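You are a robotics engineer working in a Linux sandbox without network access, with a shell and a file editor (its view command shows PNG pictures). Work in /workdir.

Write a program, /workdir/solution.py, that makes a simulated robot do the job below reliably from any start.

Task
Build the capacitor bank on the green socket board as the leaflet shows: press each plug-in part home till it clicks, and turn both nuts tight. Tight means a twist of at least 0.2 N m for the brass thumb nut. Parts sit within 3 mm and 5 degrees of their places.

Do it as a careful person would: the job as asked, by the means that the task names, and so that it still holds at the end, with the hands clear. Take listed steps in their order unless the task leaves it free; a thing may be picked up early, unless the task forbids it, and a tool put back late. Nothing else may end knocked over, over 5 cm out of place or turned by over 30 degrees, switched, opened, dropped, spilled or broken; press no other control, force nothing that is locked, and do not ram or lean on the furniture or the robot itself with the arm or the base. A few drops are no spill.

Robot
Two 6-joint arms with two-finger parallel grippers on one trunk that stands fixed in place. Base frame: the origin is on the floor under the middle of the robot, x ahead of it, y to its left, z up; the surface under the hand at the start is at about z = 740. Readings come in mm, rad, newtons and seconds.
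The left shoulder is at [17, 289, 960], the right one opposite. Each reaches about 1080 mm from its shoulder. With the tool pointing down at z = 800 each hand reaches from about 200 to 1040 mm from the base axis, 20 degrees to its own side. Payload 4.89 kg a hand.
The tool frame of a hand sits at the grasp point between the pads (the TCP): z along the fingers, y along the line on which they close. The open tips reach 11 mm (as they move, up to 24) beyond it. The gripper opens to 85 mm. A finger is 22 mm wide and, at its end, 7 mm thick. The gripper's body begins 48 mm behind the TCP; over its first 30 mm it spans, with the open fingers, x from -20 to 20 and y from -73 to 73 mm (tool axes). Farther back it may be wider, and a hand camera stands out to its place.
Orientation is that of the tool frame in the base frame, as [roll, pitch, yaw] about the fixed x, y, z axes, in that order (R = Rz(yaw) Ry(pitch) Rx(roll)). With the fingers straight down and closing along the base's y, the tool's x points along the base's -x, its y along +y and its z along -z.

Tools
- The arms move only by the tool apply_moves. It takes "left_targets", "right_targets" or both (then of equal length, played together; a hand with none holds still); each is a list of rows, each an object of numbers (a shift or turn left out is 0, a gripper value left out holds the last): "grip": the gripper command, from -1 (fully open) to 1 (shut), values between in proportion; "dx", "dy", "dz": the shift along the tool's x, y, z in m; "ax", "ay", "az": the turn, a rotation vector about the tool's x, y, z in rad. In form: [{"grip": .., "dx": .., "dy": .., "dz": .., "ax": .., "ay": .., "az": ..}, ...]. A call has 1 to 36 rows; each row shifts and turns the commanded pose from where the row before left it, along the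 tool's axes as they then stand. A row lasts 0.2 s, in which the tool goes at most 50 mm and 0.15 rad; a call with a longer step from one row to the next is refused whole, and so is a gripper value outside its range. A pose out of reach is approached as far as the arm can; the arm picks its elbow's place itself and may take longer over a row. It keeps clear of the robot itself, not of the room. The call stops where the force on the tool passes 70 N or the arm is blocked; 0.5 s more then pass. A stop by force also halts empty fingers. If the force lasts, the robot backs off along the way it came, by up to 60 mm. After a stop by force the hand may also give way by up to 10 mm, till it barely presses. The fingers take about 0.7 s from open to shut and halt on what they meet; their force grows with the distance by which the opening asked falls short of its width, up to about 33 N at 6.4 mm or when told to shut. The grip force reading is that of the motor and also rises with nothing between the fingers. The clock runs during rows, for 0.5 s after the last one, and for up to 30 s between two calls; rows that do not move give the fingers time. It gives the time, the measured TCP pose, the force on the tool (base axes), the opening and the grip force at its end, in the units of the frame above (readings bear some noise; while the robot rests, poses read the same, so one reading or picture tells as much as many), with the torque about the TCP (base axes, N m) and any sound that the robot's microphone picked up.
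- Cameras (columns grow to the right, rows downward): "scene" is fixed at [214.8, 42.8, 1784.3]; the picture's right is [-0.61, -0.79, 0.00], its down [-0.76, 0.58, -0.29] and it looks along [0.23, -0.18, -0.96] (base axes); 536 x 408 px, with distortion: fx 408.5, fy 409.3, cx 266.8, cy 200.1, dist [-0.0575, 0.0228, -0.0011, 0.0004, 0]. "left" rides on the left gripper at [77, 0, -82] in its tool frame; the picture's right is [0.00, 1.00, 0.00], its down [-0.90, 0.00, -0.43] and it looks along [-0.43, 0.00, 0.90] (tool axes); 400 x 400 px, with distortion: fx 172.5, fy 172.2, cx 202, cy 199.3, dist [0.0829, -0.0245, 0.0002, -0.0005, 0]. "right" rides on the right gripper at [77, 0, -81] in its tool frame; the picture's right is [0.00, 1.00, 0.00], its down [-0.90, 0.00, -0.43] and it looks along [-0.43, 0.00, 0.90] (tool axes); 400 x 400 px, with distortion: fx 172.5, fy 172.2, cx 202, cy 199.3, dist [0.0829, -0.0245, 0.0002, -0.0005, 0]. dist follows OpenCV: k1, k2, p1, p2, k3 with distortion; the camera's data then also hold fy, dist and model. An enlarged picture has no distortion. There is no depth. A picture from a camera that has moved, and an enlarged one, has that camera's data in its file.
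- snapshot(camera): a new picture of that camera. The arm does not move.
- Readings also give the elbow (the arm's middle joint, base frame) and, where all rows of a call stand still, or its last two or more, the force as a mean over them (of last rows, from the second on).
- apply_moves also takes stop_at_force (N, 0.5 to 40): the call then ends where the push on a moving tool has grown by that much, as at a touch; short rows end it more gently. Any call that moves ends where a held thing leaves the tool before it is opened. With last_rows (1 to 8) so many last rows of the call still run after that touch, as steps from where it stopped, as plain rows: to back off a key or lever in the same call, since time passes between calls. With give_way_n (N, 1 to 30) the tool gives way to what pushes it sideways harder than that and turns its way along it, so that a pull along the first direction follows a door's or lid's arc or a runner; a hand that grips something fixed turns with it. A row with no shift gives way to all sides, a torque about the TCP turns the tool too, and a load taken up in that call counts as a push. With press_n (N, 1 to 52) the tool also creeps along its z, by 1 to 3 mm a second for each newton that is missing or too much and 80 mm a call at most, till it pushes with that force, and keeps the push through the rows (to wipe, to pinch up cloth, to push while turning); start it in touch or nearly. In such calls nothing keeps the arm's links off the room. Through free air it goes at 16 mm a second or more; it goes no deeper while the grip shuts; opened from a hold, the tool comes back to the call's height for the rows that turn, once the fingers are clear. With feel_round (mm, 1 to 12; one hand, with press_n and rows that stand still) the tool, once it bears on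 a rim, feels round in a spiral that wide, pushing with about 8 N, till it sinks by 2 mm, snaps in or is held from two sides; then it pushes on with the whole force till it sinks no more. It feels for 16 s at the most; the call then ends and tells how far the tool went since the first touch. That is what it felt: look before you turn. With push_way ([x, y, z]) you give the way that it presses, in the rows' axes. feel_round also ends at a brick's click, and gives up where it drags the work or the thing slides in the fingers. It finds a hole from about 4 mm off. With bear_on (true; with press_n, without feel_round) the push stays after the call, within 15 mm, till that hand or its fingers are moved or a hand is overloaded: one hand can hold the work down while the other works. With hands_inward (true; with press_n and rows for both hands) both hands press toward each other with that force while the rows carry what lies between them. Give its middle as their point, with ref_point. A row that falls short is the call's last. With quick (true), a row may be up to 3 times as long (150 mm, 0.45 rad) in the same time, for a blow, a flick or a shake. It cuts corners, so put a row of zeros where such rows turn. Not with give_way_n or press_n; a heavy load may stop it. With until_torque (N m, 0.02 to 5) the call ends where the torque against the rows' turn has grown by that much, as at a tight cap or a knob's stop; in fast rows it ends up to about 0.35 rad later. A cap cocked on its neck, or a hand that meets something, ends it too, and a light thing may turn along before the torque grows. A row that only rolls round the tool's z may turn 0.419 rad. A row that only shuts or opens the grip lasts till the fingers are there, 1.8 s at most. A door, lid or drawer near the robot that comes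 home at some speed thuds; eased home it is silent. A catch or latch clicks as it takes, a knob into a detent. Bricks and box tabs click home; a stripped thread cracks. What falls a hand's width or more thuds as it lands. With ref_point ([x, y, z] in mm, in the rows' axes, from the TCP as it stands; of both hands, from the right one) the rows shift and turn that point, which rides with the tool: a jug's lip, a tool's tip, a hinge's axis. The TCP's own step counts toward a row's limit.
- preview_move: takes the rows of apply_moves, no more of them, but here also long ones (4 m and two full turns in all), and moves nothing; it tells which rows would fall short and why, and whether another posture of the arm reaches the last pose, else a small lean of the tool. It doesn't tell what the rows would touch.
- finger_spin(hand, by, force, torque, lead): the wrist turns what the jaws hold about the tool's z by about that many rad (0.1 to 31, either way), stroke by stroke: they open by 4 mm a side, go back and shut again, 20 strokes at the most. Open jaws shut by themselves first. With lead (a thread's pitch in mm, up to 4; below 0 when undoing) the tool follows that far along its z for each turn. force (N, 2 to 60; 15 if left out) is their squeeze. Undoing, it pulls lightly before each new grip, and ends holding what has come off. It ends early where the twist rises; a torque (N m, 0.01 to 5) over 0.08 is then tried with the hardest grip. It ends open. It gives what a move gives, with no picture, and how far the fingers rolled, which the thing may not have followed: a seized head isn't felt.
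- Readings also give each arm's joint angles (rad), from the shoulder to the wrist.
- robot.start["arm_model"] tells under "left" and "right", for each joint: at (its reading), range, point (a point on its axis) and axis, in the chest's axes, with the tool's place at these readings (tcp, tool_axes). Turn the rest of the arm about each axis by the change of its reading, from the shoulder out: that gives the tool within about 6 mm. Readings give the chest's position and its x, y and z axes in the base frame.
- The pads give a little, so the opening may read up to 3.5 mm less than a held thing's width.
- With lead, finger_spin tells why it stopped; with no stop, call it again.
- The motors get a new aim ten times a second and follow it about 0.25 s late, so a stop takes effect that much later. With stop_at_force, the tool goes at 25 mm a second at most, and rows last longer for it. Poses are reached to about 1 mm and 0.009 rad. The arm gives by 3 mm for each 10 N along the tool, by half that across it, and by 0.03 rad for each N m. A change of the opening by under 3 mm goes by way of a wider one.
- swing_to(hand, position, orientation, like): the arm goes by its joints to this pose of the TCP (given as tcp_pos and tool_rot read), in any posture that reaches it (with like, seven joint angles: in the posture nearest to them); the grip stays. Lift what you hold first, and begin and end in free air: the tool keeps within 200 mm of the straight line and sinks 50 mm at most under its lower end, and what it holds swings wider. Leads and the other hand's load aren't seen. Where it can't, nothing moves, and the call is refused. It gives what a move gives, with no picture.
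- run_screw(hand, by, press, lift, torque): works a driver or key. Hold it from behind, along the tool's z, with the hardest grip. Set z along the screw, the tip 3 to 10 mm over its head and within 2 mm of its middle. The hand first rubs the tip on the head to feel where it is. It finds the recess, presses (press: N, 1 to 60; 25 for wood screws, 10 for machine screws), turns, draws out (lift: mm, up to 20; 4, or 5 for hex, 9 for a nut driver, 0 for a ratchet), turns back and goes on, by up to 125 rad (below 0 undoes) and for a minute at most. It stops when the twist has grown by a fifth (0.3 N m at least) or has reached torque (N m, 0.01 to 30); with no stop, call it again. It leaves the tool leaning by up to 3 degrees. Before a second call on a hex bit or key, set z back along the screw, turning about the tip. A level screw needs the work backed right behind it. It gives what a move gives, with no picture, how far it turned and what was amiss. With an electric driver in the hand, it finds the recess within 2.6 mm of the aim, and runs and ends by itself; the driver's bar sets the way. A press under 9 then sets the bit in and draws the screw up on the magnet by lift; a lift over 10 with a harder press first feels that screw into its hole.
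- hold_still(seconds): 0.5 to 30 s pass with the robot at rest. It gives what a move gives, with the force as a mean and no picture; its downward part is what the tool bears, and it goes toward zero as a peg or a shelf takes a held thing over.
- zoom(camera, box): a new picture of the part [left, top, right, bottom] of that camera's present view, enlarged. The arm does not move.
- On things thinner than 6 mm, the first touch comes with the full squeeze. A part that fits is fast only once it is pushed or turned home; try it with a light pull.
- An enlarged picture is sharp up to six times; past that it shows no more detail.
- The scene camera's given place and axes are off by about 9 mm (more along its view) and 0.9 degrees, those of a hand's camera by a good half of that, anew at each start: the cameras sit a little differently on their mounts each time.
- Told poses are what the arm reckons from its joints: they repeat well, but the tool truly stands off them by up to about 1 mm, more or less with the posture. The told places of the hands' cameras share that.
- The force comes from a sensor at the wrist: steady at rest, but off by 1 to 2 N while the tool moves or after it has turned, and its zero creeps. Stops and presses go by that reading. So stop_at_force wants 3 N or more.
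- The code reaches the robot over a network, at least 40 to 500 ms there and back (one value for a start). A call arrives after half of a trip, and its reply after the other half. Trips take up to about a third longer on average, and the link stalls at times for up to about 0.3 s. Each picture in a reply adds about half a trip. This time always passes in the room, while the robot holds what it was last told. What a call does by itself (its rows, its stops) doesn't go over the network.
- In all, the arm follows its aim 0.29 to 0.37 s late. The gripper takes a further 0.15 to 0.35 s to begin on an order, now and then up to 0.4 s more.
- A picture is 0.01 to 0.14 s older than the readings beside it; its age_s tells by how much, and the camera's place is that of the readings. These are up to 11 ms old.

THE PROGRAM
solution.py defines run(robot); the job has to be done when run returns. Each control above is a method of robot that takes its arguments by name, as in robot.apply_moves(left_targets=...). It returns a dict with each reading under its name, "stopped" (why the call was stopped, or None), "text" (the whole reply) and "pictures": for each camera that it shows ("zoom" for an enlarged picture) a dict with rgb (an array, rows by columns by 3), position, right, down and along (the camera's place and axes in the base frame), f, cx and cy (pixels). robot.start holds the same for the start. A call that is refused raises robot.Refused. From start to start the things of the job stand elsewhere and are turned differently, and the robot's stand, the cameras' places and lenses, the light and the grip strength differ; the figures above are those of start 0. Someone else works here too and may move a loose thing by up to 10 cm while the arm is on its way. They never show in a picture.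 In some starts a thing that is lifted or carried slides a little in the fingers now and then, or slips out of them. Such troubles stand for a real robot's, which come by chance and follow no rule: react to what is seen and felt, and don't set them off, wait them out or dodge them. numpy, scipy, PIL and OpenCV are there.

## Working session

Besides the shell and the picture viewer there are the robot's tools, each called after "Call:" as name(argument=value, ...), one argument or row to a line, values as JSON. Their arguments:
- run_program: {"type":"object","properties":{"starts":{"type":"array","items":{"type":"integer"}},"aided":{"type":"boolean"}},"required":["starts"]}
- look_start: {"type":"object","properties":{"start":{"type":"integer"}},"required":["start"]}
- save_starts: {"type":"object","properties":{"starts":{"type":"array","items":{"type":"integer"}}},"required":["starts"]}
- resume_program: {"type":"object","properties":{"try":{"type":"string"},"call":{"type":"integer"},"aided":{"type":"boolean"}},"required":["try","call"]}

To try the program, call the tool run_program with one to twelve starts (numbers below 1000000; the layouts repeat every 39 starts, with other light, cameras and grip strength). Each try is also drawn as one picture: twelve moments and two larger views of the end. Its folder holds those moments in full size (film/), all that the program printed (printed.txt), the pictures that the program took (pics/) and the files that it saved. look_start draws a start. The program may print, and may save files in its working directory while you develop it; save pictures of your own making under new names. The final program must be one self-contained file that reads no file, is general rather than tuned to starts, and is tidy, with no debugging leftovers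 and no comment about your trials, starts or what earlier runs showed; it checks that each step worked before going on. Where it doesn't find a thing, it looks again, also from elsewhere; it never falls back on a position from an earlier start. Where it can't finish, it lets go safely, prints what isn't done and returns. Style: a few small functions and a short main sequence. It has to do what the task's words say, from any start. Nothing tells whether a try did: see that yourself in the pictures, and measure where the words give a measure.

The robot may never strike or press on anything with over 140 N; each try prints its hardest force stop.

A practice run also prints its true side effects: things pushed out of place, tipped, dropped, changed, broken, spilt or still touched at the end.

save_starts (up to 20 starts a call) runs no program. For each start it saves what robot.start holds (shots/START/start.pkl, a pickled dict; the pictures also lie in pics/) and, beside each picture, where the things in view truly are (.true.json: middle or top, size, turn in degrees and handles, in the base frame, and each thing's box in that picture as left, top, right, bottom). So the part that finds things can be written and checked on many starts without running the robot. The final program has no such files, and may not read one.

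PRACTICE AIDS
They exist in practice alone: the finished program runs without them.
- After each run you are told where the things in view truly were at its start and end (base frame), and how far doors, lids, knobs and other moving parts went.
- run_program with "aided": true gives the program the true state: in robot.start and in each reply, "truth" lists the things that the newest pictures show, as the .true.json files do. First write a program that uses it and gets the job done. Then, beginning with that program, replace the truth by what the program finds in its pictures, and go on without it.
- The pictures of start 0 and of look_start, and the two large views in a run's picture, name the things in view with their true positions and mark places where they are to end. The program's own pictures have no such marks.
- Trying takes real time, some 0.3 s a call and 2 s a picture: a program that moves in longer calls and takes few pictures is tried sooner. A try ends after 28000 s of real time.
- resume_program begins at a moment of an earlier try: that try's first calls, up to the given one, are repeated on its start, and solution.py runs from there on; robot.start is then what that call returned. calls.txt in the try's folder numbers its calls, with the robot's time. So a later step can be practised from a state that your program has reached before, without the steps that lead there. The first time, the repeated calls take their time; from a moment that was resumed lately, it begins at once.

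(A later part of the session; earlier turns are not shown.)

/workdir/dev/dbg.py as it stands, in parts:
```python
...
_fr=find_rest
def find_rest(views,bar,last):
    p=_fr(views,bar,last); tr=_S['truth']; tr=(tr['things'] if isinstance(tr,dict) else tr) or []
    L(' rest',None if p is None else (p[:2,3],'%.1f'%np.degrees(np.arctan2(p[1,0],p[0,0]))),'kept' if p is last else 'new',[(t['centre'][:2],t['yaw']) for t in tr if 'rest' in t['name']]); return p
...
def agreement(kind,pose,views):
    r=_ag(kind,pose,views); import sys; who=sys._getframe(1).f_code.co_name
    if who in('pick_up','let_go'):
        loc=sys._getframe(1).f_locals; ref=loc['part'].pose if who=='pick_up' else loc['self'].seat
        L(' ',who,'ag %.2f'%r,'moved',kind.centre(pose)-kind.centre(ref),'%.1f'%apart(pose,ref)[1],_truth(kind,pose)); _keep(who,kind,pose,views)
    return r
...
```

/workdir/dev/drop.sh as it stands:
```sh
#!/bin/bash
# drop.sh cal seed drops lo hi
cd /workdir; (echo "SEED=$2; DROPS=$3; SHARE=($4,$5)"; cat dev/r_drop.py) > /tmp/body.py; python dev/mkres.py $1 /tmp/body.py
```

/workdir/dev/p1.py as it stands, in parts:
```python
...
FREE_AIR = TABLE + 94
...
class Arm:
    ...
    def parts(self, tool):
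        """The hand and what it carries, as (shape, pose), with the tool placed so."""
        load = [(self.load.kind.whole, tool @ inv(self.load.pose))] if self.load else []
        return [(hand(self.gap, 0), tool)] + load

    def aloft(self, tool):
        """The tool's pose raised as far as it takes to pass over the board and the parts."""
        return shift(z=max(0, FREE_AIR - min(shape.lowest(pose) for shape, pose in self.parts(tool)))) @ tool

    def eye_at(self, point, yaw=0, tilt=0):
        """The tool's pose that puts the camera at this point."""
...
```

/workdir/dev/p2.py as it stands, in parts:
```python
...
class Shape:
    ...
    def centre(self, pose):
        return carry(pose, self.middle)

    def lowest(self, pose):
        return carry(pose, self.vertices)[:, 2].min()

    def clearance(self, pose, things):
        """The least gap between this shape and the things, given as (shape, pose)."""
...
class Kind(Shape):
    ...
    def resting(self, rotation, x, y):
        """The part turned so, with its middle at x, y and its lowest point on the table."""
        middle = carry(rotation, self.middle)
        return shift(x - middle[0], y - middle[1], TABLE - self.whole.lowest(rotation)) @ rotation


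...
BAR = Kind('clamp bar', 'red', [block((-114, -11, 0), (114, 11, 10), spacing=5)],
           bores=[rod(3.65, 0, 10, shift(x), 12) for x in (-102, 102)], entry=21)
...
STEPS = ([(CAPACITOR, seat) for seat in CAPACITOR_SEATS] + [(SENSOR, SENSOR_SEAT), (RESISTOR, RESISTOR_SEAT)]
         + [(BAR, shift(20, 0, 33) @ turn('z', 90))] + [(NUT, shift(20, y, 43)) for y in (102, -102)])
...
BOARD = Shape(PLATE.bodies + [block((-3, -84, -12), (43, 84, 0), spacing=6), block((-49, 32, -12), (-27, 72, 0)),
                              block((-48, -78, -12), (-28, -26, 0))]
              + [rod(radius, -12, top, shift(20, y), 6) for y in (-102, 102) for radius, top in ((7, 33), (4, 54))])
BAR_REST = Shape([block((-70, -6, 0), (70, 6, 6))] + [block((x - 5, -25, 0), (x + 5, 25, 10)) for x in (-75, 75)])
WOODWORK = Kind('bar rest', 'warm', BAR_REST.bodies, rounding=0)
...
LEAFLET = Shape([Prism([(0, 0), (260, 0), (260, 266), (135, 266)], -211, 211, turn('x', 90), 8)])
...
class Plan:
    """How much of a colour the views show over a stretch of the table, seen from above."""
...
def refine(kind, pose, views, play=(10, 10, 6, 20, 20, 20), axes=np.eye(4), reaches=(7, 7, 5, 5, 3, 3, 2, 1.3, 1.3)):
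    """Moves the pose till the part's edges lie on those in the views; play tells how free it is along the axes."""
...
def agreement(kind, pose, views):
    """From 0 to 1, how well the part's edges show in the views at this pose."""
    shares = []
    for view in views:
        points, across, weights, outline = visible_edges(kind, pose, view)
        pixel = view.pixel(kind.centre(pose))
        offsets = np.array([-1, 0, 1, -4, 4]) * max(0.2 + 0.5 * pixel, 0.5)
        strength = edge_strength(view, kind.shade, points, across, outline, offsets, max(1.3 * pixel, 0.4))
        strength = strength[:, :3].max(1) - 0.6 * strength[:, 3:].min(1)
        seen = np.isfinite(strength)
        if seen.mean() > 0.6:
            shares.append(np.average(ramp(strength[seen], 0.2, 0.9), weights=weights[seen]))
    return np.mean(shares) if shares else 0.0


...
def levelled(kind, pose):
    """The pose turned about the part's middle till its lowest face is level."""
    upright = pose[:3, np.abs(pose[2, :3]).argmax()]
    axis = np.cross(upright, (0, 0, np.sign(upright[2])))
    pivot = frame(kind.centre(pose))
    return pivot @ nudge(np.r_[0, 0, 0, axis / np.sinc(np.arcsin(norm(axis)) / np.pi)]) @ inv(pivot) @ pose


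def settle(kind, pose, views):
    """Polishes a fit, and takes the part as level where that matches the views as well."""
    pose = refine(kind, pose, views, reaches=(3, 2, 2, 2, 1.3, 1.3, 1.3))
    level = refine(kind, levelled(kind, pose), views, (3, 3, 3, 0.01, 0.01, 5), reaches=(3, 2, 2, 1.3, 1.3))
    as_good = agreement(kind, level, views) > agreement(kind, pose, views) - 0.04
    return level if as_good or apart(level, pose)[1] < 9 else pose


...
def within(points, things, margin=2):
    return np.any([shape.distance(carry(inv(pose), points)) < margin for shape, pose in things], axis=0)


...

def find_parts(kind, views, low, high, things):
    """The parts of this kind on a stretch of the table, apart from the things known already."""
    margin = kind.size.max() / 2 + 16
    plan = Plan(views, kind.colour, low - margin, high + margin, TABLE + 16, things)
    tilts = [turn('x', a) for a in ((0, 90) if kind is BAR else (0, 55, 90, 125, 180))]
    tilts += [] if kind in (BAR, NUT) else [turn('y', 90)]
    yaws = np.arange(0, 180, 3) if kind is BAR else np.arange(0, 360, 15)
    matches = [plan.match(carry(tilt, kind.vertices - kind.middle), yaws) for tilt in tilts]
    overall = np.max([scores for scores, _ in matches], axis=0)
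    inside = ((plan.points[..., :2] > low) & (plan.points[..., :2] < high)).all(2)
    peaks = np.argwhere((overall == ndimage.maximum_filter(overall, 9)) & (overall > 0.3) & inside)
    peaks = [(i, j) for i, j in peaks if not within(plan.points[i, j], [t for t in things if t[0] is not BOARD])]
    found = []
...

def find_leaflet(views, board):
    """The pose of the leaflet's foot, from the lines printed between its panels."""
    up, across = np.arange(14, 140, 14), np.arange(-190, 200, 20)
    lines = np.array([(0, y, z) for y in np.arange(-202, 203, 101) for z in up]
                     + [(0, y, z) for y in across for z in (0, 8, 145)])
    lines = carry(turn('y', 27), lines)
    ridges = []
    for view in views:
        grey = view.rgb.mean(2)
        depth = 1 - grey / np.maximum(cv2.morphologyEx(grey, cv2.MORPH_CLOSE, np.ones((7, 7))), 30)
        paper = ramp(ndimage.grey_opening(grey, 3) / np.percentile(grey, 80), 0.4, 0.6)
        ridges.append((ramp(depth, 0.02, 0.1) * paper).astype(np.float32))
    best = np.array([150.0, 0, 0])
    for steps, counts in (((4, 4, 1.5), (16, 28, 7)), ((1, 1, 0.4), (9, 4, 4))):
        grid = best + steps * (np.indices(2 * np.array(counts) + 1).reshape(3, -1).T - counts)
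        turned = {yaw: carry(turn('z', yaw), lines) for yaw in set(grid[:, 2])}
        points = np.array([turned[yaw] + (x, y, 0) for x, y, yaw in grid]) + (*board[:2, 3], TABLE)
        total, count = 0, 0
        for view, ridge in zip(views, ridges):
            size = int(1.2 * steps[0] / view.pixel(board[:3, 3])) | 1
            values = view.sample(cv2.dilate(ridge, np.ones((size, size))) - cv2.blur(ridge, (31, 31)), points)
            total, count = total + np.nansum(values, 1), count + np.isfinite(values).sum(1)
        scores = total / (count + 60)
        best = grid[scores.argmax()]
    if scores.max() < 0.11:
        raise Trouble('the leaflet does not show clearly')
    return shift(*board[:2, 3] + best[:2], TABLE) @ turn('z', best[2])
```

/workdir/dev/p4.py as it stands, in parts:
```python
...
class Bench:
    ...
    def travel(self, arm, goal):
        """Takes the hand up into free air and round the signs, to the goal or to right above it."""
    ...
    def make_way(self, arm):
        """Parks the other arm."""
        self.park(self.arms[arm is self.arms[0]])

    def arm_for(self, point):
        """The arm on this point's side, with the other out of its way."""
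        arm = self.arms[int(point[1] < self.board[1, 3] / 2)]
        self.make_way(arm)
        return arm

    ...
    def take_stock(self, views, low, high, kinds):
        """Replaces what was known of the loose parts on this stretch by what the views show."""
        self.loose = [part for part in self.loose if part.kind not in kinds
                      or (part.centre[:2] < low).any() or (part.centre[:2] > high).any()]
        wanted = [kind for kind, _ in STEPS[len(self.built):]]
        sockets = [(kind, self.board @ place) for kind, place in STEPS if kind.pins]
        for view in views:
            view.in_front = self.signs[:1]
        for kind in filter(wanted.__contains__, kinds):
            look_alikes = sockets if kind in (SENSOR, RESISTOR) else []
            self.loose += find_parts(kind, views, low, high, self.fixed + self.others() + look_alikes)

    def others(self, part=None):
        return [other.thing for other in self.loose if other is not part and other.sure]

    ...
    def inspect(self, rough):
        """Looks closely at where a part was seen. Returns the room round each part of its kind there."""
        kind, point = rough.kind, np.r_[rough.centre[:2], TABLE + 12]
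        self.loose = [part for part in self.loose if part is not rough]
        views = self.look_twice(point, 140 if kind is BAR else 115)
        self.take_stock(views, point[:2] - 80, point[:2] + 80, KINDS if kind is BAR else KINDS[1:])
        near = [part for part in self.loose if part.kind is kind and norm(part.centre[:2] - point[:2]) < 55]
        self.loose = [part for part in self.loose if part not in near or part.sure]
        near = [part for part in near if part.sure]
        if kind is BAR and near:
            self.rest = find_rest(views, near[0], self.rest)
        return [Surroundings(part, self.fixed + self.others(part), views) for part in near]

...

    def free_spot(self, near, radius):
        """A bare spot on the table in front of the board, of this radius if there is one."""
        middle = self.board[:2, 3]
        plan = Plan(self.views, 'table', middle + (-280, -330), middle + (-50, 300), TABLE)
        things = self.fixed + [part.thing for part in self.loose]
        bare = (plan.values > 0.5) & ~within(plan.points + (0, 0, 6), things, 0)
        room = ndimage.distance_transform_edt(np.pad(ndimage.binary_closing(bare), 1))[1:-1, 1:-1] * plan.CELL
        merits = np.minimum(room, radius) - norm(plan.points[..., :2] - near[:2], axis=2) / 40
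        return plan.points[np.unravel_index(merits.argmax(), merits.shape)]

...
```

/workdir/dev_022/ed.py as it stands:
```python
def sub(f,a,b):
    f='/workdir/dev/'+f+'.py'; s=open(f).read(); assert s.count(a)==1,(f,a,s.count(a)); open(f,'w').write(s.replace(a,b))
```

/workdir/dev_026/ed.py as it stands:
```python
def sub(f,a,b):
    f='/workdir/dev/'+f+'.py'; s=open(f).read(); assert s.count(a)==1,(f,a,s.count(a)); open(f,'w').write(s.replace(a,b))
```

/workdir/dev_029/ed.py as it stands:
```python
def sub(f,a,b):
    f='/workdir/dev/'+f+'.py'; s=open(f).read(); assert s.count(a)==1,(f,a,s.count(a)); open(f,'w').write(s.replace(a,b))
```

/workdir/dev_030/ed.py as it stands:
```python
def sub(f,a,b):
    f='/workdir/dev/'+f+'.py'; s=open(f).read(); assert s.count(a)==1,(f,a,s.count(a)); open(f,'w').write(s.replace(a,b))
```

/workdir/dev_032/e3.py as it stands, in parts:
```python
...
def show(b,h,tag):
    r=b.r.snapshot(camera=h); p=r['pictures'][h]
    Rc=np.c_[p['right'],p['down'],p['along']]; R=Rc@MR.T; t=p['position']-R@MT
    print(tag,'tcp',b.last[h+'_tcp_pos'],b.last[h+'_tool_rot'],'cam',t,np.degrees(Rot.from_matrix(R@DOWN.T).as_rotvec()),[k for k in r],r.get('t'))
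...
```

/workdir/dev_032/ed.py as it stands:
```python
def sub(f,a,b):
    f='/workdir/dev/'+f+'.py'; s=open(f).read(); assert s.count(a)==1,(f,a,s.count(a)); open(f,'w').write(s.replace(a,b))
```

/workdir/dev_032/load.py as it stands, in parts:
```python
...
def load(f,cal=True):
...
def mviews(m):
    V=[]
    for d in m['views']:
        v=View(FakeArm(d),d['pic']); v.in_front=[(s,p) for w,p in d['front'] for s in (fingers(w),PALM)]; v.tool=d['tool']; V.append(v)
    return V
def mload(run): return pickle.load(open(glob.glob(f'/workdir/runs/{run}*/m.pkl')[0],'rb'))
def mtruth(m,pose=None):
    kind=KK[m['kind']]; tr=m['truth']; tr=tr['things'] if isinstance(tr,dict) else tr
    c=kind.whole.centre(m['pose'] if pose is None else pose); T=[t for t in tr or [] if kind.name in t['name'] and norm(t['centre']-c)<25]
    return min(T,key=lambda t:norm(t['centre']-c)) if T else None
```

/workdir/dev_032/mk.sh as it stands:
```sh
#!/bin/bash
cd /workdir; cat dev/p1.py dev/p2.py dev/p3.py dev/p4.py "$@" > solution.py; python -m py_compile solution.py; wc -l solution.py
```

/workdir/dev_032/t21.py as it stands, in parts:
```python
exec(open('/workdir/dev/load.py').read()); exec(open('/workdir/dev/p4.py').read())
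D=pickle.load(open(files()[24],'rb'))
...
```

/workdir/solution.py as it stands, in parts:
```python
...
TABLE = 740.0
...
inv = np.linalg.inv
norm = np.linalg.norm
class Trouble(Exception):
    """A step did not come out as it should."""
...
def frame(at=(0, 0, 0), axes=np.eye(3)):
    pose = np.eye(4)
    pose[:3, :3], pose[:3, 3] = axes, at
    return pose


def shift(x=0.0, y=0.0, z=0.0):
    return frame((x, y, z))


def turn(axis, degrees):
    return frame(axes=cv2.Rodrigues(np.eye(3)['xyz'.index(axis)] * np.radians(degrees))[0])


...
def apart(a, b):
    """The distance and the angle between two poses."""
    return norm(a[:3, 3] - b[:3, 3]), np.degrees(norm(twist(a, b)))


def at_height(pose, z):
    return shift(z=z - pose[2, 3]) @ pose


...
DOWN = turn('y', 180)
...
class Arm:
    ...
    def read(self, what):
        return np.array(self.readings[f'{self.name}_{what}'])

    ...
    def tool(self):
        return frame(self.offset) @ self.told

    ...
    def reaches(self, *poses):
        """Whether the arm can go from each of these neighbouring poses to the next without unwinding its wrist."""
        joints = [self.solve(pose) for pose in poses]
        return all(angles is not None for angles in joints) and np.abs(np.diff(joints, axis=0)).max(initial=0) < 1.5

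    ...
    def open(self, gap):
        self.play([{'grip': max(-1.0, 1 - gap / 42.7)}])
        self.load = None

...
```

```bash
cd /workdir; cat > /tmp/e.py <<'EOF'
exec(open('/workdir/dev/ed.py').read())
s=open('/workdir/dev/p2.py').read()
a=s.index('def find_rest('); b=s.index('def find_leaflet(')
s=s[:a]+'''def find_rest(views, bar, board, last):
    """The pose of the bar's rest, under the bar or near where it last stood; the last one if it does not show."""
    views = [copy.copy(view) for view in views]
    for view in views:
        view.in_front = [bar.thing]
    guesses = [frame(bar.centre) @ turn('z', np.degrees(np.arctan2(*bar.pose[1::-1, 0])))] + [last] * (last is not None)
    seeds = [at_height(guess, TABLE) @ shift(x, y) @ turn('z', yaw) for guess in guesses
             for x, y, yaw in itertools.product((0, -12, 12), (0, -10, 10, -22, 22), (0, -15, 15))]
    fits = [refine(WOODWORK, seed, views, (10, 10, 0.01, 0.01, 0.01, 10)) for seed in seeds]
    fits = [(agreement(WOODWORK, fit, views), fit) for fit in fits if BAR_REST.clearance(fit, [(BOARD, board)]) > -3]
    return max(fits + [(0.45, last)], key=lambda scored: scored[0])[1]


'''+s[b:]
open('/workdir/dev/p2.py','w').write(s)
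sub('p4', "find_rest(views, near[0], self.rest)", "find_rest(views, near[0], self.board, self.rest)")
sub('p2', "return level if as_good or apart(level, pose)[1] < 9 else pose", "return level if as_good or apart(level, pose)[1] < (1.5 if kind is BAR else 9) else pose")
sub('p2', "if seen.mean() > 0.6:", "if seen.mean() > (0.3 if kind is BAR else 0.6):")
s=open('/workdir/dev/p4.py').read()
a=s.index('    def free_spot('); b=s.index("        self.make_way(arm)\n        self.travel(arm, pose @ grip.pose)")
s=s[:a]+'''    def free_places(self, kind, level, near):
        """For several headings, the best bare spot for a part in front of the board, as (merit, pose)."""
        middle = self.board[:2, 3]
        plan = Plan(self.views, 'table', middle + (-280, -330), middle + (-50, 300), TABLE)
        things = self.fixed + [part.thing for part in self.loose]
        bare = (plan.values > 0.5) & ~within(plan.points + (0, 0, 6), things, 0)
        room = ndimage.distance_transform_edt(np.pad(ndimage.binary_closing(bare), 1))[1:-1, 1:-1] * plan.CELL
        for yaw in range(0, 360, 45):
            lying = turn('z', yaw) @ level
            end = lying[:2, 0] * max(0, kind.size[0] / 2 - 30) / plan.CELL
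            least = np.min([ndimage.shift(room, end * share, order=0) for share in np.linspace(-1, 1, 7)], axis=0)
            merits = np.minimum(least, 75) - norm(plan.points[..., :2] - near[:2], axis=2) / 40
            cell = np.unravel_index(merits.argmax(), merits.shape)
            yield merits[cell], kind.resting(lying, *plan.points[cell][:2])

    def lay_aside(self, arm):
        """Sets the part that a hand holds down on a bare spot."""
        kind, grip = arm.load.kind, arm.load
        places = [(5 * merit - apart(pose @ grip.pose, DOWN)[1], pose)
                  for merit, pose in self.free_places(kind, levelled(kind, DOWN @ inv(grip.pose)), arm.tool[:3, 3])
                  if arm.reaches(pose @ grip.pose, shift(z=110) @ pose @ grip.pose)]
        if not places:
            raise Trouble(f'there is no place for the {kind.name}')
        _, pose = max(places, key=lambda place: place[0])
'''+s[b:]
open('/workdir/dev/p4.py','w').write(s)
s=open('/workdir/dev/dbg.py').read()
s=s.replace("def find_rest(views,bar,last):\n    p=_fr(views,bar,last)","def find_rest(views,bar,board,last):\n    p=_fr(views,bar,board,last)")
open('/workdir/dev/dbg.py','w').write(s)
EOF
python /tmp/e.py; dev/mk.sh; awk 'length>120{print FILENAME": "FNR}' solution.py; cat dev/load.py; cat dev/barfit3.py | head -40
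```

```text
1526 solution.py
import sys,pickle,glob,time,warnings
for p in ('p1','p2','p3'):
    try: exec(compile(open(f'/workdir/dev/{p}.py').read(),p,'exec'))
    except FileNotFoundError: pass
np.set_printoptions(precision=2,suppress=True,linewidth=170)
def files(): 
    d={}
    for f in sorted(glob.glob('/workdir/runs/*/data.pkl')): d[int(f.split('start')[1].split('/')[0])]=f
    return dict(sorted(d.items()))
def load(f,cal=True):
    D=pickle.load(open(f,'rb')); arms={n:Arm(None,n,D['start']) for n in('left','right')}
    for e in D['log']:
        v=View(arms[e['arm']],e['pic']); v.told=e['told']; e['view']=v
    D['arms']=list(arms.values()); D['V']=lambda tag:[e['view'] for e in D['log'] if e['tag']==tag]
    for a in D['arms']: learn_table_tint(a,D['V']('survey'))
    if cal:
        b,s=Plan(D['V']('survey'),'green',(300,-400),(900,400),TABLE+10).best(60,120,np.arange(-30,31,2),10)
        D['rough']=(b,s); D['board']=calibrate(D['arms'],D['V']('board'),at_height(b,SOCKET_TOP))
        D['leaflet']=find_leaflet(D['V']('wide')+[D['V']('survey')[i] for i in (0,2)],D['board'])
    return D
def overlay(view,items,size=None,centre=None,scale=3):
    im=view.rgb.clip(0,255).astype(np.uint8)[:,:,::-1]
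    o=np.zeros(2)
    if size:
        c=view.project(centre); h=size/2/view.pixel(centre); o=c-h; scale=scale*100/(2*h); n=int(2*h*scale+.5)
    else: n=400*scale
    im=cv2.warpAffine(im,np.array([[scale,0,-o[0]*scale],[0,scale,-o[1]*scale]]),(n,n),flags=cv2.INTER_CUBIC)
    for kind,pose in items:
        p,a,w,ol=visible_edges(kind,pose,view)
        for u,k in zip((view.project(p)-o)*scale,ol): cv2.circle(im,tuple(np.clip(u,-999,9999).round().astype(int)),1,(255,0,255) if k else (255,255,0),-1)
        for pin in kind.pins:
            u=(view.project(carry(pose,pin.vertices.mean(0)-[0,0,4]))-o)*scale; cv2.circle(im,tuple(np.clip(u,-999,9999).round().astype(int)),3,(0,0,255),1)
    return im
def mont(ims,cols,name='a'):
    H=max(i.shape[0] for i in ims); W=max(i.shape[1] for i in ims); rows=(len(ims)+cols-1)//cols
    M=np.zeros((rows*H,cols*W,3),np.uint8)
    for k,i in enumerate(ims): M[k//cols*H:k//cols*H+i.shape[0],k%cols*W:k%cols*W+i.shape[1]]=i
    cv2.imwrite(f'/workdir/view/{name}.png',M)
KN={'yellow tank capacitor':CAPACITOR,'blue current sensor':SENSOR,'white bleeder resistor':RESISTOR,'red clamp bar':BAR,'brass thumb nut':NUT}
KK={k.name:k for k in KINDS}
class FakeArm:
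    def __init__(s,d): s.told=d['camera']; s.offset=np.zeros(3); s.mount=np.eye(4); s.table_tint=d['tint']; s.name=d['arm']
def mviews(m):
    V=[]
    for d in m['views']:
        v=View(FakeArm(d),d['pic']); v.in_front=[(s,p) for w,p in d['front'] for s in (fingers(w),PALM)]; v.tool=d['tool']; V.append(v)
    return V
def mload(run): return pickle.load(open(glob.glob(f'/workdir/runs/{run}*/m.pkl')[0],'rb'))
def mtruth(m,pose=None):
    kind=KK[m['kind']]; tr=m['truth']; tr=tr['things'] if isinstance(tr,dict) else tr
    c=kind.whole.centre(m['pose'] if pose is None else pose); T=[t for t in tr or [] if kind.name in t['name'] and norm(t['centre']-c)<25]
    return min(T,key=lambda t:norm(t['centre']-c)) if T else None
exec(open('/workdir/dev/load.py').read())
from multiprocessing import Pool
SL=[(0,0,0),(4,0,0),(-6,0,0),(0,3,0),(0,0,3),(8,2,-2),(0,0,7),(12,0,0)]
def one(a):
    n,m=a; V=mviews(m); tool=V[0].tool; true=m['expected']; r=[]
    for x,z,a in SL:
        pv=frame(BAR.centre(true),tool[:3,:3]); exp=pv@inv(shift(x,0,z)@turn('y',a))@inv(pv)@true
        p=fit_in_fingers(BAR,exp,tool,V); d=tool[:3,:3].T@(BAR.centre(p)-BAR.centre(true))
        r.append((abs(d[0]),abs(d[2]),apart(p,true)[1],agreement(BAR,p,V)))
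    return r
if __name__=='__main__':
    R=[(n,m) for n,m in pickle.load(open('/tmp/bars.pkl','rb')) if m['tag']=='measure']
    with Pool(2) as P: A=np.array(P.map(one,R,1))
    for j,s in enumerate(SL):
        a=A[:,j]; print('  ',s,'mean',a.mean(0),'max',a.max(0)[:3],'minag %.2f'%a[:,3].min(),'bad',((a[:,0]>2)|(a[:,1]>3)|(a[:,2]>2)).sum(),'of',len(a))
```

```bash
cd /workdir; cat > /tmp/e.py <<'EOF'
exec(open('/workdir/dev/ed.py').read())
sub('p2', "    return level if as_good or apart(level, pose)[1] < (1.5 if kind is BAR else 9) else pose", "    slight = apart(level, pose)[1] < 9 and (kind is not BAR or abs(pose[2, 0]) < 0.03)\n    return level if as_good or slight else pose")
EOF
python /tmp/e.py; cat > dev/t40.py <<'EOF'
exec(open('/workdir/dev/load.py').read())
from multiprocessing import Pool
def one(a):
    n,m,board=a; V=mviews(m); c=BAR.centre(m['pose']); t0=time.time()
    ps=find_parts(BAR,V,c[:2]-80,c[:2]+80,[(BOARD,board)]); 
    if not ps: return n,'none'
    p=ps[0]; t1=time.time(); r=find_rest(V,p,board,None); t2=time.time()
    tr=m['truth']; tr=tr['things'] if isinstance(tr,dict) else tr
    T=[(t['centre'][:2],t['yaw']) for t in tr or [] if 'rest' in t['name']]; B=mtruth(m,p.pose)
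    return n,int(m['t']),'%.2f'%p.score,p.centre.round(1),'tilt %.1f'%np.degrees(np.arccos(np.clip(p.pose[2,2],-1,1))),B and (B['centre'],B['tilt']),None if r is None else (r[:2,3].round(1),round(np.degrees(np.arctan2(r[1,0],r[0,0])),1)),T,'%.1f %.1f'%(t1-t0,t2-t1)
if __name__=='__main__':
    R=[]
    for d in sorted(glob.glob('/workdir/runs/03[017]*/m.pkl'))[-14:]:
        M=pickle.load(open(d,'rb')); S=[m for m in M if m['tag']=='survey']
        R+=[(d.split('/')[3][:14],m,S[0]['pose']) for m in M if m['tag']=='inspect' and m['kind']=='clamp bar']
    with Pool(2) as P:
        for r in P.imap(one,R): print(*r)
EOF
ls runs/*/m.pkl | tail -20; python dev/t40.py
```

```text
runs/029_start195/m.pkl
runs/029_start196/m.pkl
runs/029_start200/m.pkl
runs/029_start201/m.pkl
runs/029_start202/m.pkl
runs/029_start206/m.pkl
runs/029_start207/m.pkl
runs/029_start208/m.pkl
runs/029_start209/m.pkl
runs/029_start210/m.pkl
runs/029_start219/m.pkl
runs/029_start231/m.pkl
runs/031_start12367/m.pkl
runs/031_start2117/m.pkl
runs/031_start3260/m.pkl
runs/031_start4389/m.pkl
runs/031_start5531/m.pkl
runs/035_start37388/m.pkl
runs/036_start37388/m.pkl
runs/037_start37388/m.pkl
031_start12367 814 0.98 [ 522.6 -179.3  754.8] tilt 0.0 ([523.0, -179.0, 755.0], 0) (array([ 523.1, -179.2]), np.float64(96.4)) [([523.0, -179.0], -84.0)] 0.5 2.2
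031_start2117 711 0.99 [545.2  23.3 754.4] tilt 0.0 ([546.0, 23.0, 755.0], 0) (array([545.6,  22.7]), np.float64(91.1)) [([546.0, 23.0], -89.0)] 0.6 2.4
031_start3260 663 0.99 [468.9 -84.4 754.5] tilt 0.0 ([469.0, -84.0, 755.0], 0) (array([469.5, -84.1]), np.float64(89.5)) [([469.0, -84.0], -91.0)] 0.5 2.1
031_start4389 809 0.99 [469.7  35.8 755.3] tilt 0.0 ([470.0, 36.0, 755.0], 0) (array([469.9,  35.3]), np.float64(97.8)) [([470.0, 36.0], -82.0)] 0.5 2.2
031_start5531 709 0.99 [577.8  79.5 754.6] tilt 0.0 ([578.0, 80.0, 755.0], 0) (array([578. ,  79.5]), np.float64(89.8)) [([578.0, 80.0], -90.0)] 0.5 2.6
037_start37388 750 1.00 [578.6  48.2 750.6] tilt 35.0 ([579.0, 49.0, 751.0], 144) (array([541. ,  48.9]), np.float64(81.3)) [([536.0, 50.0], -94.0)] 0.5 2.7
037_start37388 781 1.00 [563.4  47.8 745. ] tilt 0.0 ([563.0, 48.0, 745.0], 180) (array([529.4,  50.1]), np.float64(87.5)) [([527.0, 50.0], -90.0)] 0.8 3.0
037_start37388 811 0.99 [546.6  48.4 745. ] tilt 0.0 ([547.0, 49.0, 745.0], 180) (array([513.1,  50.2]), np.float64(87.2)) [([511.0, 51.0], -90.0)] 0.9 2.5
037_start37388 885 0.99 [564.   57.5 745. ] tilt 0.0 ([564.0, 58.0, 745.0], 0) None [([511.0, 51.0], -90.0)] 0.6 2.9
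037_start37388 928 1.00 [471.1 225.8 753.5] tilt 4.6 ([471.0, 226.0, 753.0], 4) None [([511.0, 51.0], -90.0)] 0.6 2.7
037_start37388 1001 1.00 [542.   46.8 744.6] tilt 0.0 ([542.0, 47.0, 745.0], 0) None [([445.0, 50.0], -68.0)] 0.5 2.7
037_start37388 1030 1.00 [559.4  48.6 745.9] tilt 0.0 ([560.0, 49.0, 745.0], 0) None [([445.0, 50.0], -68.0)] 0.6 2.9
037_start37388 1103 0.80 [634.6  38.9 757.3] tilt 0.0 ([634.0, 40.0, 758.0], 180) None [([445.0, 50.0], -68.0)] 0.5 2.3
037_start37388 1135 0.78 [634.9  77.9 757.9] tilt 0.0 ([635.0, 78.0, 758.0], 180) None [([445.0, 50.0], -68.0)] 0.5 2.2
037_start37388 1181 1.00 [467.1 221.8 752.9] tilt 4.6 ([467.0, 223.0, 753.0], 176) None [([445.0, 50.0], -68.0)] 0.5 2.5
037_start37388 1249 1.00 [466.7  35.7 751.2] tilt 3.6 ([467.0, 36.0, 752.0], 4) (array([444.3,  49.1]), np.float64(111.9)) [([445.0, 50.0], -68.0)] 0.5 2.5
037_start37388 1314 1.00 [466.7  35.8 752.1] tilt 4.3 ([467.0, 36.0, 752.0], 4) (array([444.4,  49.6]), np.float64(111.8)) [([445.0, 50.0], -68.0)] 0.5 2.4
037_start37388 1378 1.00 [466.8  36.  752.7] tilt 4.4 ([467.0, 36.0, 752.0], 4) (array([444.5,  49.4]), np.float64(111.8)) [([445.0, 50.0], -68.0)] 0.5 3.1
037_start37388 1442 0.99 [466.9  36.1 751.9] tilt 4.8 ([467.0, 36.0, 752.0], 4) (array([444.5,  49.7]), np.float64(112.0)) [([445.0, 50.0], -68.0)] 0.6 3.1
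037_start37388 1497 1.00 [461.8 236.7 752.5] tilt 4.9 ([462.0, 237.0, 753.0], 4) None [([445.0, 50.0], -68.0)] 0.6 3.2
```

```bash
cd /workdir; cat > /tmp/e.py <<'EOF'
s=open('/workdir/dev/p2.py').read()
a=s.index('def find_rest('); b=s.index('def find_leaflet(')
s=s[:a]+'''def find_rest(views, bar, board, last):
    """The pose of the bar's rest, under the bar or near where it last stood; the last one if it does not show."""
    views = [copy.copy(view) for view in views]
    for view in views:
        view.in_front = [bar.thing]

    def fit(seed):
        return refine(WOODWORK, seed, views, (10, 10, 0.01, 0.01, 0.01, 10))

    def score(pose):
        return agreement(WOODWORK, pose, views) * (BAR_REST.clearance(pose, [(BOARD, board)]) > -3)

    guesses = [frame(bar.centre) @ turn('z', np.degrees(np.arctan2(*bar.pose[1::-1, 0])))] + [last] * (last is not None)
    seeds = [at_height(guess, TABLE) @ shift(x, y) @ turn('z', yaw) for guess in guesses
             for x, y, yaw in itertools.product((0, -12, 12), (0, -10, 10, -22, 22), (0, -15, 15))]
    best = fit(max(map(fit, seeds), key=score))
    return best if score(best) > 0.45 else last


'''+s[b:]
open('/workdir/dev/p2.py','w').write(s)
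EOF
python /tmp/e.py; dev/drop.sh runs/034_start37388/cal.pkl 2 6 0.3 1.15
```

```text
1670 solution.py
```

Call:
resume_program(
  try="033_start37388",
  call=353,
  aided=true,
)

```text
start 37388: the program ran to its end; ended at 1455 s after 373 calls; force stops 0; side effects: none; picture: runs/038_start37388/film.png
truly, at the start (base frame, mm): red clamp bar middle [538.0, 50.0, 755.0], turned -96.0 degrees; yellow tank capacitor middle [418.0, 227.0, 750.0], turned -150.0 degrees; yellow tank capacitor middle [476.0, 3.0, 750.0], turned -58.0 degrees; yellow tank capacitor middle [748.0, 39.0, 750.0], turned 67.0 degrees; yellow tank capacitor middle [702.0, 331.0, 767.0], turned -88.0 degrees; yellow tank capacitor middle [762.0, 108.0, 750.0], turned -66.0 degrees; yellow tank capacitor middle [422.0, 139.0, 750.0], turned -111.0 degrees; blue current sensor middle [537.0, -110.0, 748.0], turned -130.0 degrees; white bleeder resistor middle [411.0, -61.0, 753.0], turned -148.0 degrees; brass thumb nut middle [525.0, -176.0, 749.0], turned 126.0 degrees; brass thumb nut middle [768.0, -302.0, 749.0], turned -97.0 degrees; antistatic pad middle [595.0, 258.0, 747.0], turned -90.0 degrees; bar rest middle [538.0, 50.0, 745.0], turned -96.0 degrees; antistatic pad middle [704.0, 281.0, 747.0], turned -88.0 degrees; socket board middle [650.0, 30.0, 778.0], turned -90.0 degrees; yellow patch lead middle [576.0, -414.0, 743.0]
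truly, at the end (base frame, mm): red clamp bar middle [656.0, -16.0, 810.0], turned -106.0 degrees; yellow tank capacitor middle [653.0, -79.0, 777.0], turned 79.0 degrees; yellow tank capacitor middle [658.0, -52.0, 775.0], turned 79.0 degrees; yellow tank capacitor middle [669.0, 3.0, 774.0], turned -101.0 degrees; yellow tank capacitor middle [674.0, 31.0, 774.0], turned -101.0 degrees; yellow tank capacitor middle [663.0, -24.0, 775.0], turned -101.0 degrees; yellow tank capacitor middle [679.0, 59.0, 775.0], turned -101.0 degrees; blue current sensor middle [619.0, 52.0, 776.0], turned 79.0 degrees; white bleeder resistor middle [599.0, -50.0, 767.0], turned -101.0 degrees; brass thumb nut middle [525.0, -176.0, 749.0], turned 126.0 degrees; brass thumb nut middle [768.0, -302.0, 749.0], turned -97.0 degrees; yellow patch lead middle [576.0, -414.0, 743.0]; orange patch lead middle [576.0, -532.0, 743.0]; antistatic pad middle [595.0, 258.0, 747.0], turned -90.0 degrees; yellow patch plug middle [690.0, -381.0, 747.0], turned -90.0 degrees; yellow patch plug middle [690.0, -447.0, 747.0], turned -90.0 degrees
given up, drops left [4]
```

```bash
cd /workdir; grep -v "plate\|occupant None\|STOCK\|stop_at_force\|TROUBLE\|done " runs/038*/log.txt | cut -c1-190
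```

```text
  750 #23  rest (array([535.3,  49.8]), '85.6') new [([536.0, 50.0], -94.0)]
  750 #23  inspect clamp bar [578.5  47.7 752. ] 0.98 [([579.0, 49.0, 750.0], 1.0, 'err [-0.3 -0.1 -1.5] tilt 34.6/144')]
  773 #30 setback 1 a clamp bar was hemmed in and had to be drawn clear [(' bar', [579.0, 49.0, 751.0], -90.0, 144), ('rest', [536.0, 50.0, 745.0], -94.0, 0)]
  784 #41  rest (array([528. ,  49.7]), '88.7') new []
  784 #41  inspect clamp bar [560.7  48.9 749.5] 1.00 [([564.0, 48.0, 745.0], 0.99, '')]
  810 #49 setback 2 a clamp bar was hemmed in and had to be drawn clear []
  821 #60  rest (array([510.4,  50.2]), '88.8') new [([511.0, 51.0], -91.0)]
  821 #60  inspect clamp bar [546.   48.2 744.9] 0.99 [([547.0, 48.0, 745.0], 0.99, 'err [-0.3 -0.8  0.2] tilt 0.0/180')]
  821 #60 PICK clamp bar [546.7  48.2 745.2] sc 0.99 l w22 lean0.0 u0.0 d3.0 a132 tilt 0 play 5 c4.0 -> direct
  837 #64   pick_up ag 1.00 moved [-0.1  0.1  0.1] 0.2 err [-0.4 -0.7  0.3] tilt 0.2/180
  846 #68 RECOVERED w22 lean0.0 u0.0 d3.0 a132
  850 #71 DROPPED share 0.52
  850 #71 setback 3 dropped [(' bar', [547.0, 49.0, 745.0], -91.0, 180), ('rest', [511.0, 51.0, 745.0], -91.0, 0)]
  906 #101  rest (array([511.2,  50.9]), '88.9') new [([510.0, 51.0], -91.0)]
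  906 #101  inspect clamp bar [634.5  11.9 765.7] 0.71 [([634.0, 12.0, 763.0], 0.8, 'err [ 0.3 -0.2 -0.5] tilt 90.0/90')]
  937 #109 setback 2 a clamp bar was hemmed in and had to be drawn clear [(' bar', [634.0, 12.0, 764.0], -92.0, 90), ('rest', [510.0, 51.0, 745.0], -91.0, 0)]
  952 #121  rest (array([511.2,  50.9]), '88.9') kept [([510.0, 51.0], -91.0)]
  952 #121  inspect clamp bar [633.2 -28.2 763.5] 0.80 [([633.0, -27.0, 765.0], 0.81, 'err [ 0.3 -0.4  0.5] tilt 90.0/90')]
  952 #121 PICK clamp bar [633.3 -27.4 764.5] sc 0.81 r w10 lean90.0 u-70.0 d7.0 a352 tilt 0 play 7 c6.5 -> w22 lean0.0 u-0.0 d5.0 a176
  970 #126   pick_up ag 1.00 moved [ 0.1 -0.3 -0.1] 0.3 err [ 0.4 -0.7  0.4] tilt 90.0/90
  994 #136  measure r 2 w10 lean90.0 u-69.3 d26.4 a348 moved [  0.7  -0.  -19.4] -16.0 ag 0.89 gap 9.9 err [-0.1  0.   0.1] tilt 44.7/135
 1022 #145  measure r 2 w10 lean90.0 u-75.7 d29.1 a280 moved [-6.4 -0.  -2.7] -2.8 ag 0.99 gap 9.9 err [-0.2 -0.4  0.1] tilt 45.2/135
 1034 #152  measure l 2 w22 lean0.1 u0.1 d5.1 a176 moved [ 0.1  0.1 -0.1] -0.1 ag 0.97 gap 22.0 err [ 0.5 -0.2  0.3] tilt 45.1/135
 1045 #154 setback 3 the clamp bar needs a better grip [(' bar', [423.0, -2.0, 869.0], 13.0, 135), ('rest', [470.0, 67.0, 745.0], -124.0, 0)]
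 1082 #172  rest (array([511.2,  50.9]), '88.9') kept []
 1082 #172  inspect clamp bar [ 433.2 -153.9  745. ] 1.00 [([433.0, -154.0, 744.0], 0.82, 'err [ 0.3 -0.  -0.5] tilt 0.0/180')]
 1082 #172 PICK clamp bar [ 433.3 -154.   744.5] sc 0.82 r w22 lean0.0 u-15.0 d0.0 a88 tilt 0 play 7 c7.9 -> direct
 1098 #177   pick_up ag 1.00 moved [ 0.1 -0.1  0. ] 0.2 err [ 0.4 -0.1 -0.5] tilt 0.2/180
 1107 #181 RECOVERED w22 lean0.0 u-15.0 d0.0 a88
 1114 #185 DROPPED share 0.92
 1114 #185 setback 4 dropped [(' bar', [433.0, -154.0, 745.0], -90.0, 180), ('rest', [470.0, 67.0, 745.0], -124.0, 0)]
 1180 #226 setback 2 no clamp bar could be lifted [(' bar', [656.0, -16.0, 810.0], -106.0, 174), ('rest', [470.0, 67.0, 745.0], -124.0, 0)]
 1224 #250 setback 3 no clamp bar could be lifted [(' bar', [656.0, -16.0, 810.0], -106.0, 174), ('rest', [470.0, 67.0, 745.0], -124.0, 0)]
 1264 #274 setback 4 no clamp bar could be lifted [(' bar', [656.0, -16.0, 810.0], -106.0, 174)]
 1304 #298 setback 5 no clamp bar could be lifted [(' bar', [656.0, -16.0, 810.0], -106.0, 174), ('rest', [470.0, 67.0, 745.0], -124.0, 0)]
 1351 #322 setback 6 no clamp bar could be lifted [(' bar', [656.0, -16.0, 810.0], -106.0, 174), ('rest', [470.0, 67.0, 745.0], -124.0, 0)]
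 1395 #346 setback 7 no clamp bar could be lifted [(' bar', [656.0, -16.0, 810.0], -106.0, 174), ('rest', [470.0, 67.0, 745.0], -124.0, 0)]
 1438 #371 setback 8 no clamp bar could be lifted [(' bar', [656.0, -16.0, 810.0], -106.0, 174)]
 1438 #371 GIVEN UP
 1454 #373 END real 838 rss 584
```

```bash
cd /workdir; grep "plate\|STOCK\|CALL\|TROUBLE\|done" runs/038*/log.txt | cut -c1-170 | sed -n 8,42p
```

```text
  810 #49  done draw_clear
  810 #49 TROUBLE in choose a clamp bar was hemmed in and had to be drawn clear gaps [85, 85]
  813 #52  plate [649.6  29.1] 0.93 yaw 0.21 [([650.0, 30.0], -90.0)]
  850 #71 TROUBLE in attempt dropped gaps [34, 85]
  872 #88 STOCK board [649.9  29.8 762. ] leaflet [809.9 121.8] [('bar', 634, 12, 0.71), ('nut', 769, -302, 1.0), ('nut', 527, -174, 0.92), ('nut', 687, -450, 0.85), ('nu
  891 #91  plate [649.2  28.1] 0.88 yaw 0.20 [([650.0, 30.0], -90.0)]
  927 #105   CALL apply_moves l {'stop_at_force': 4} stop: the force on the tool changed by as much as was asked; the c heard: None tcp [628.7, 12.1, 799.1] F [-0.6, 0.2,
  937 #109  done draw_clear
  937 #109 TROUBLE in choose a clamp bar was hemmed in and had to be drawn clear gaps [85, 85]
  940 #112  plate [649.5  28.7] 0.89 yaw 0.25 [([650.0, 30.0], -90.0)]
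 1004 #138  done hand_over
 1045 #154  done hand_over
 1045 #154 TROUBLE in attempt the clamp bar needs a better grip gaps [22, 20]
 1060 #158   CALL apply_moves l {'stop_at_force': 4} stop: the force on the tool changed by as much as was asked; the c heard: None tcp [433.3, -153.6, 767.0] F [-1.1, 0.
 1064 #160  done lay_aside
 1067 #162  plate [646.2  -7.6] 0.94 yaw -10.93 [([646.0, -6.0], -101.0)]
 1114 #185 TROUBLE in attempt dropped gaps [36, 34]
 1134 #202 STOCK board [646.2  -7.6 762. ] leaflet [805.2  22.4] [('nut', 525, -175, 1.0), ('nut', 768, -302, 0.98), ('nut', 687, -381, 0.89), ('nut', 686, -447, 0.84), (
 1153 #205  plate [646.   -7.6] 0.82 yaw -10.60 [([646.0, -6.0], -101.0)]
 1180 #226 STOCK board [646.2  -7.6 762. ] leaflet [805.2  21.4] [('nut', 526, -176, 1.0), ('nut', 769, -303, 1.0), ('nut', 686, -383, 0.88), ('nut', 686, -447, 0.87), ('
 1180 #226 TROUBLE in choose no clamp bar could be lifted gaps [85, 85]
 1198 #229  plate [645.5  -7.6] 0.82 yaw -10.59 [([646.0, -6.0], -101.0)]
 1224 #250 STOCK board [646.2  -7.6 762. ] leaflet [805.2  22.4] [('nut', 768, -302, 1.0), ('nut', 526, -175, 1.0), ('nut', 689, -445, 0.76), ('nut', 688, -381, 0.73), ('
 1224 #250 TROUBLE in choose no clamp bar could be lifted gaps [85, 85]
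 1238 #253  plate [645.9  -7.5] 0.82 yaw -10.58 [([646.0, -6.0], -101.0)]
 1264 #274 STOCK board [646.2  -7.6 762. ] leaflet [804.2  22.4] [('nut', 769, -302, 1.0), ('nut', 527, -174, 0.93), ('nut', 687, -449, 0.87), ('nut', 687, -383, 0.81), (
 1264 #274 TROUBLE in choose no clamp bar could be lifted gaps [85, 85]
 1282 #277  plate [646.2  -7.2] 0.72 yaw -10.62 [([646.0, -6.0], -101.0)]
 1304 #298 STOCK board [646.2  -7.6 762. ] leaflet [804.2  22.4] [('nut', 525, -176, 1.0), ('nut', 768, -302, 0.99), ('nut', 686, -381, 0.88), ('nut', 685, -447, 0.82), (
 1304 #298 TROUBLE in choose no clamp bar could be lifted gaps [85, 85]
 1323 #301  plate [645.6  -7.7] 0.82 yaw -10.58 [([646.0, -6.0], -101.0)]
 1351 #322 STOCK board [646.2  -7.6 762. ] leaflet [804.2  22.4] [('nut', 525, -176, 1.0), ('nut', 769, -302, 1.0), ('nut', 686, -383, 0.87), ('nut', 686, -447, 0.87), ('
 1351 #322 TROUBLE in choose no clamp bar could be lifted gaps [85, 85]
 1369 #325  plate [645.5  -7.9] 0.82 yaw -10.56 [([646.0, -6.0], -101.0)]
 1395 #346 STOCK board [646.2  -7.6 762. ] leaflet [804.2  22.4] [('nut', 769, -301, 1.0), ('nut', 525, -176, 1.0), ('nut', 688, -380, 0.8), ('nut', 688, -447, 0.7), ('nu
```

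View /workdir/runs/038_start37388/film.png

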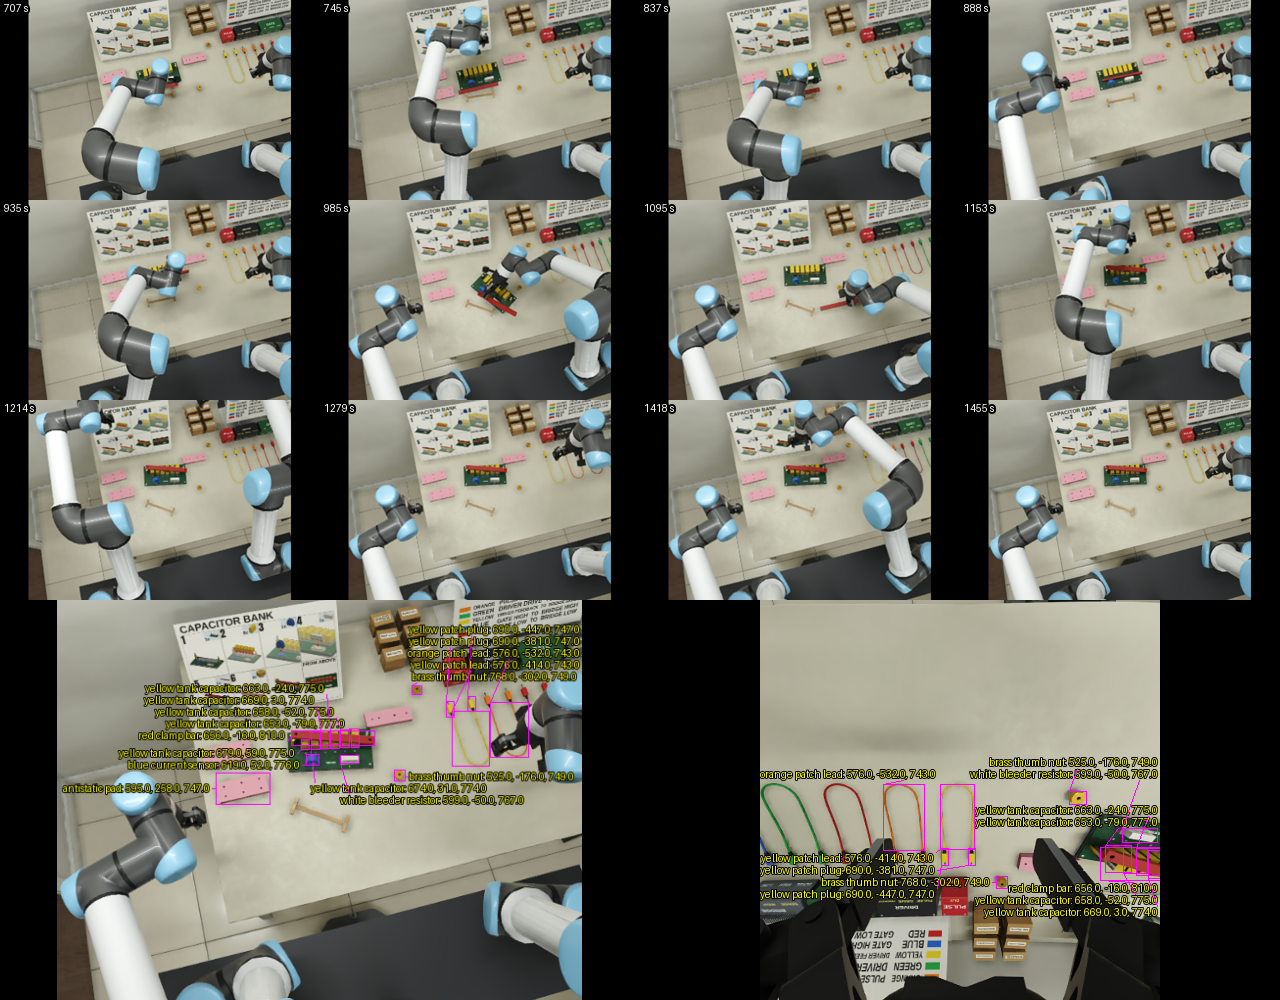

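```bash
cd /workdir; cat > /tmp/e.py <<'EOF'
exec(open('/workdir/dev/ed.py').read())
sub('p1', '''        """The tool's pose raised as far as it takes to pass over the board and the parts."""
        return shift(z=max(0, FREE_AIR - min(shape.lowest(pose) for shape, pose in self.parts(tool)))) @ tool
''', '''        """The tool's pose raised as far as it takes to pass over the board and the parts."""
        droop = 2.5 * max(0, self.load.off_centre - 20) if self.load else 0   # a bar held near one end may sag
        return shift(z=max(0, FREE_AIR + droop - min(shape.lowest(pose) for shape, pose in self.parts(tool)))) @ tool
''')
sub('p2', '''def find_parts(kind, views, low, high, things):
    """The parts of this kind on a stretch of the table, apart from the things known already."""
    margin = kind.size.max() / 2 + 16
    plan = Plan(views, kind.colour, low - margin, high + margin, TABLE + 16, things)
''', '''def find_parts(kind, views, low, high, things, height=16):
    """The parts of this kind at about this height over a stretch of the table, apart from the things known already."""
    margin = kind.size.max() / 2 + 16
    blind = [thing for thing in things if kind is not BAR or thing[0] is LEAFLET]
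    plan = Plan(views, kind.colour, low - margin, high + margin, TABLE + height, blind)
''')
sub('p4', '''            self.loose += find_parts(kind, views, low, high, self.fixed + self.others() + look_alikes)
''', '''            found = find_parts(kind, views, low, high, self.fixed + self.others() + look_alikes)
            if kind is BAR and not any(part.sure for part in found):   # it may lie on top of the capacitors
                found += find_parts(kind, views, low, high, self.fixed, 66)
            self.loose += found
''')
EOF
python /tmp/e.py; cat > dev/t41.py <<'EOF'
exec(open('/workdir/dev/load.py').read())
M=mload(sys.argv[1]); ims=[]
for m in [m for m in M if m['tag']=='survey'][int(sys.argv[2]):int(sys.argv[3])]:
    V=mviews(m); b=m['pose']; fixed=[(LEAFLET,m['leaflet']),(BOARD,b)]+[(k,b@p) for k,p in STEPS[:8]]; c=b[:2,3]
    for h in (16,66):
        ps=find_parts(BAR,V,c+(-390,-480),c+(330,420),fixed,h)
        print(int(m['t']),h,[(p.centre.round(),round(p.score,2),round(np.degrees(np.arctan2(p.pose[1,0],p.pose[0,0]))),round(np.degrees(np.arccos(p.pose[2,2].clip(-1,1))))) for p in ps])
EOF
python dev/t41.py 038 0 8
```

```text
727 16 [(array([579.,  48., 752.]), np.float64(0.98), 90, 29)]
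727 66 []
872 16 [(array([635.,  12., 766.]), np.float64(0.71), 88, 90)]
872 66 [(array([622., -28., 792.]), np.float64(0.6), 83, 68)]
1134 16 []
1134 66 [(array([657., -17., 811.]), np.float64(0.81), 74, 7)]
1180 16 []
1180 66 [(array([657., -17., 811.]), np.float64(0.82), 74, 6)]
1223 16 []
1223 66 [(array([657., -16., 809.]), np.float64(0.99), 74, 7)]
1264 16 []
1264 66 [(array([657., -16., 808.]), np.float64(0.89), 74, 5)]
1304 16 []
1304 66 []
1351 16 []
1351 66 [(array([657., -17., 811.]), np.float64(0.9), 74, 7)]
```

```bash
cd /workdir; cat > /tmp/e.py <<'EOF'
exec(open('/workdir/dev/ed.py').read())
sub('p4', '''        kind, point = rough.kind, np.r_[rough.centre[:2], TABLE + 12]
''', '''        kind, point = rough.kind, np.r_[rough.centre[:2], max(TABLE + 12, rough.centre[2] - 20)]
''')
EOF
python /tmp/e.py; dev/drop.sh runs/034_start37388/cal.pkl 3 5 0.8 1.15
```

```text
1675 solution.py
```

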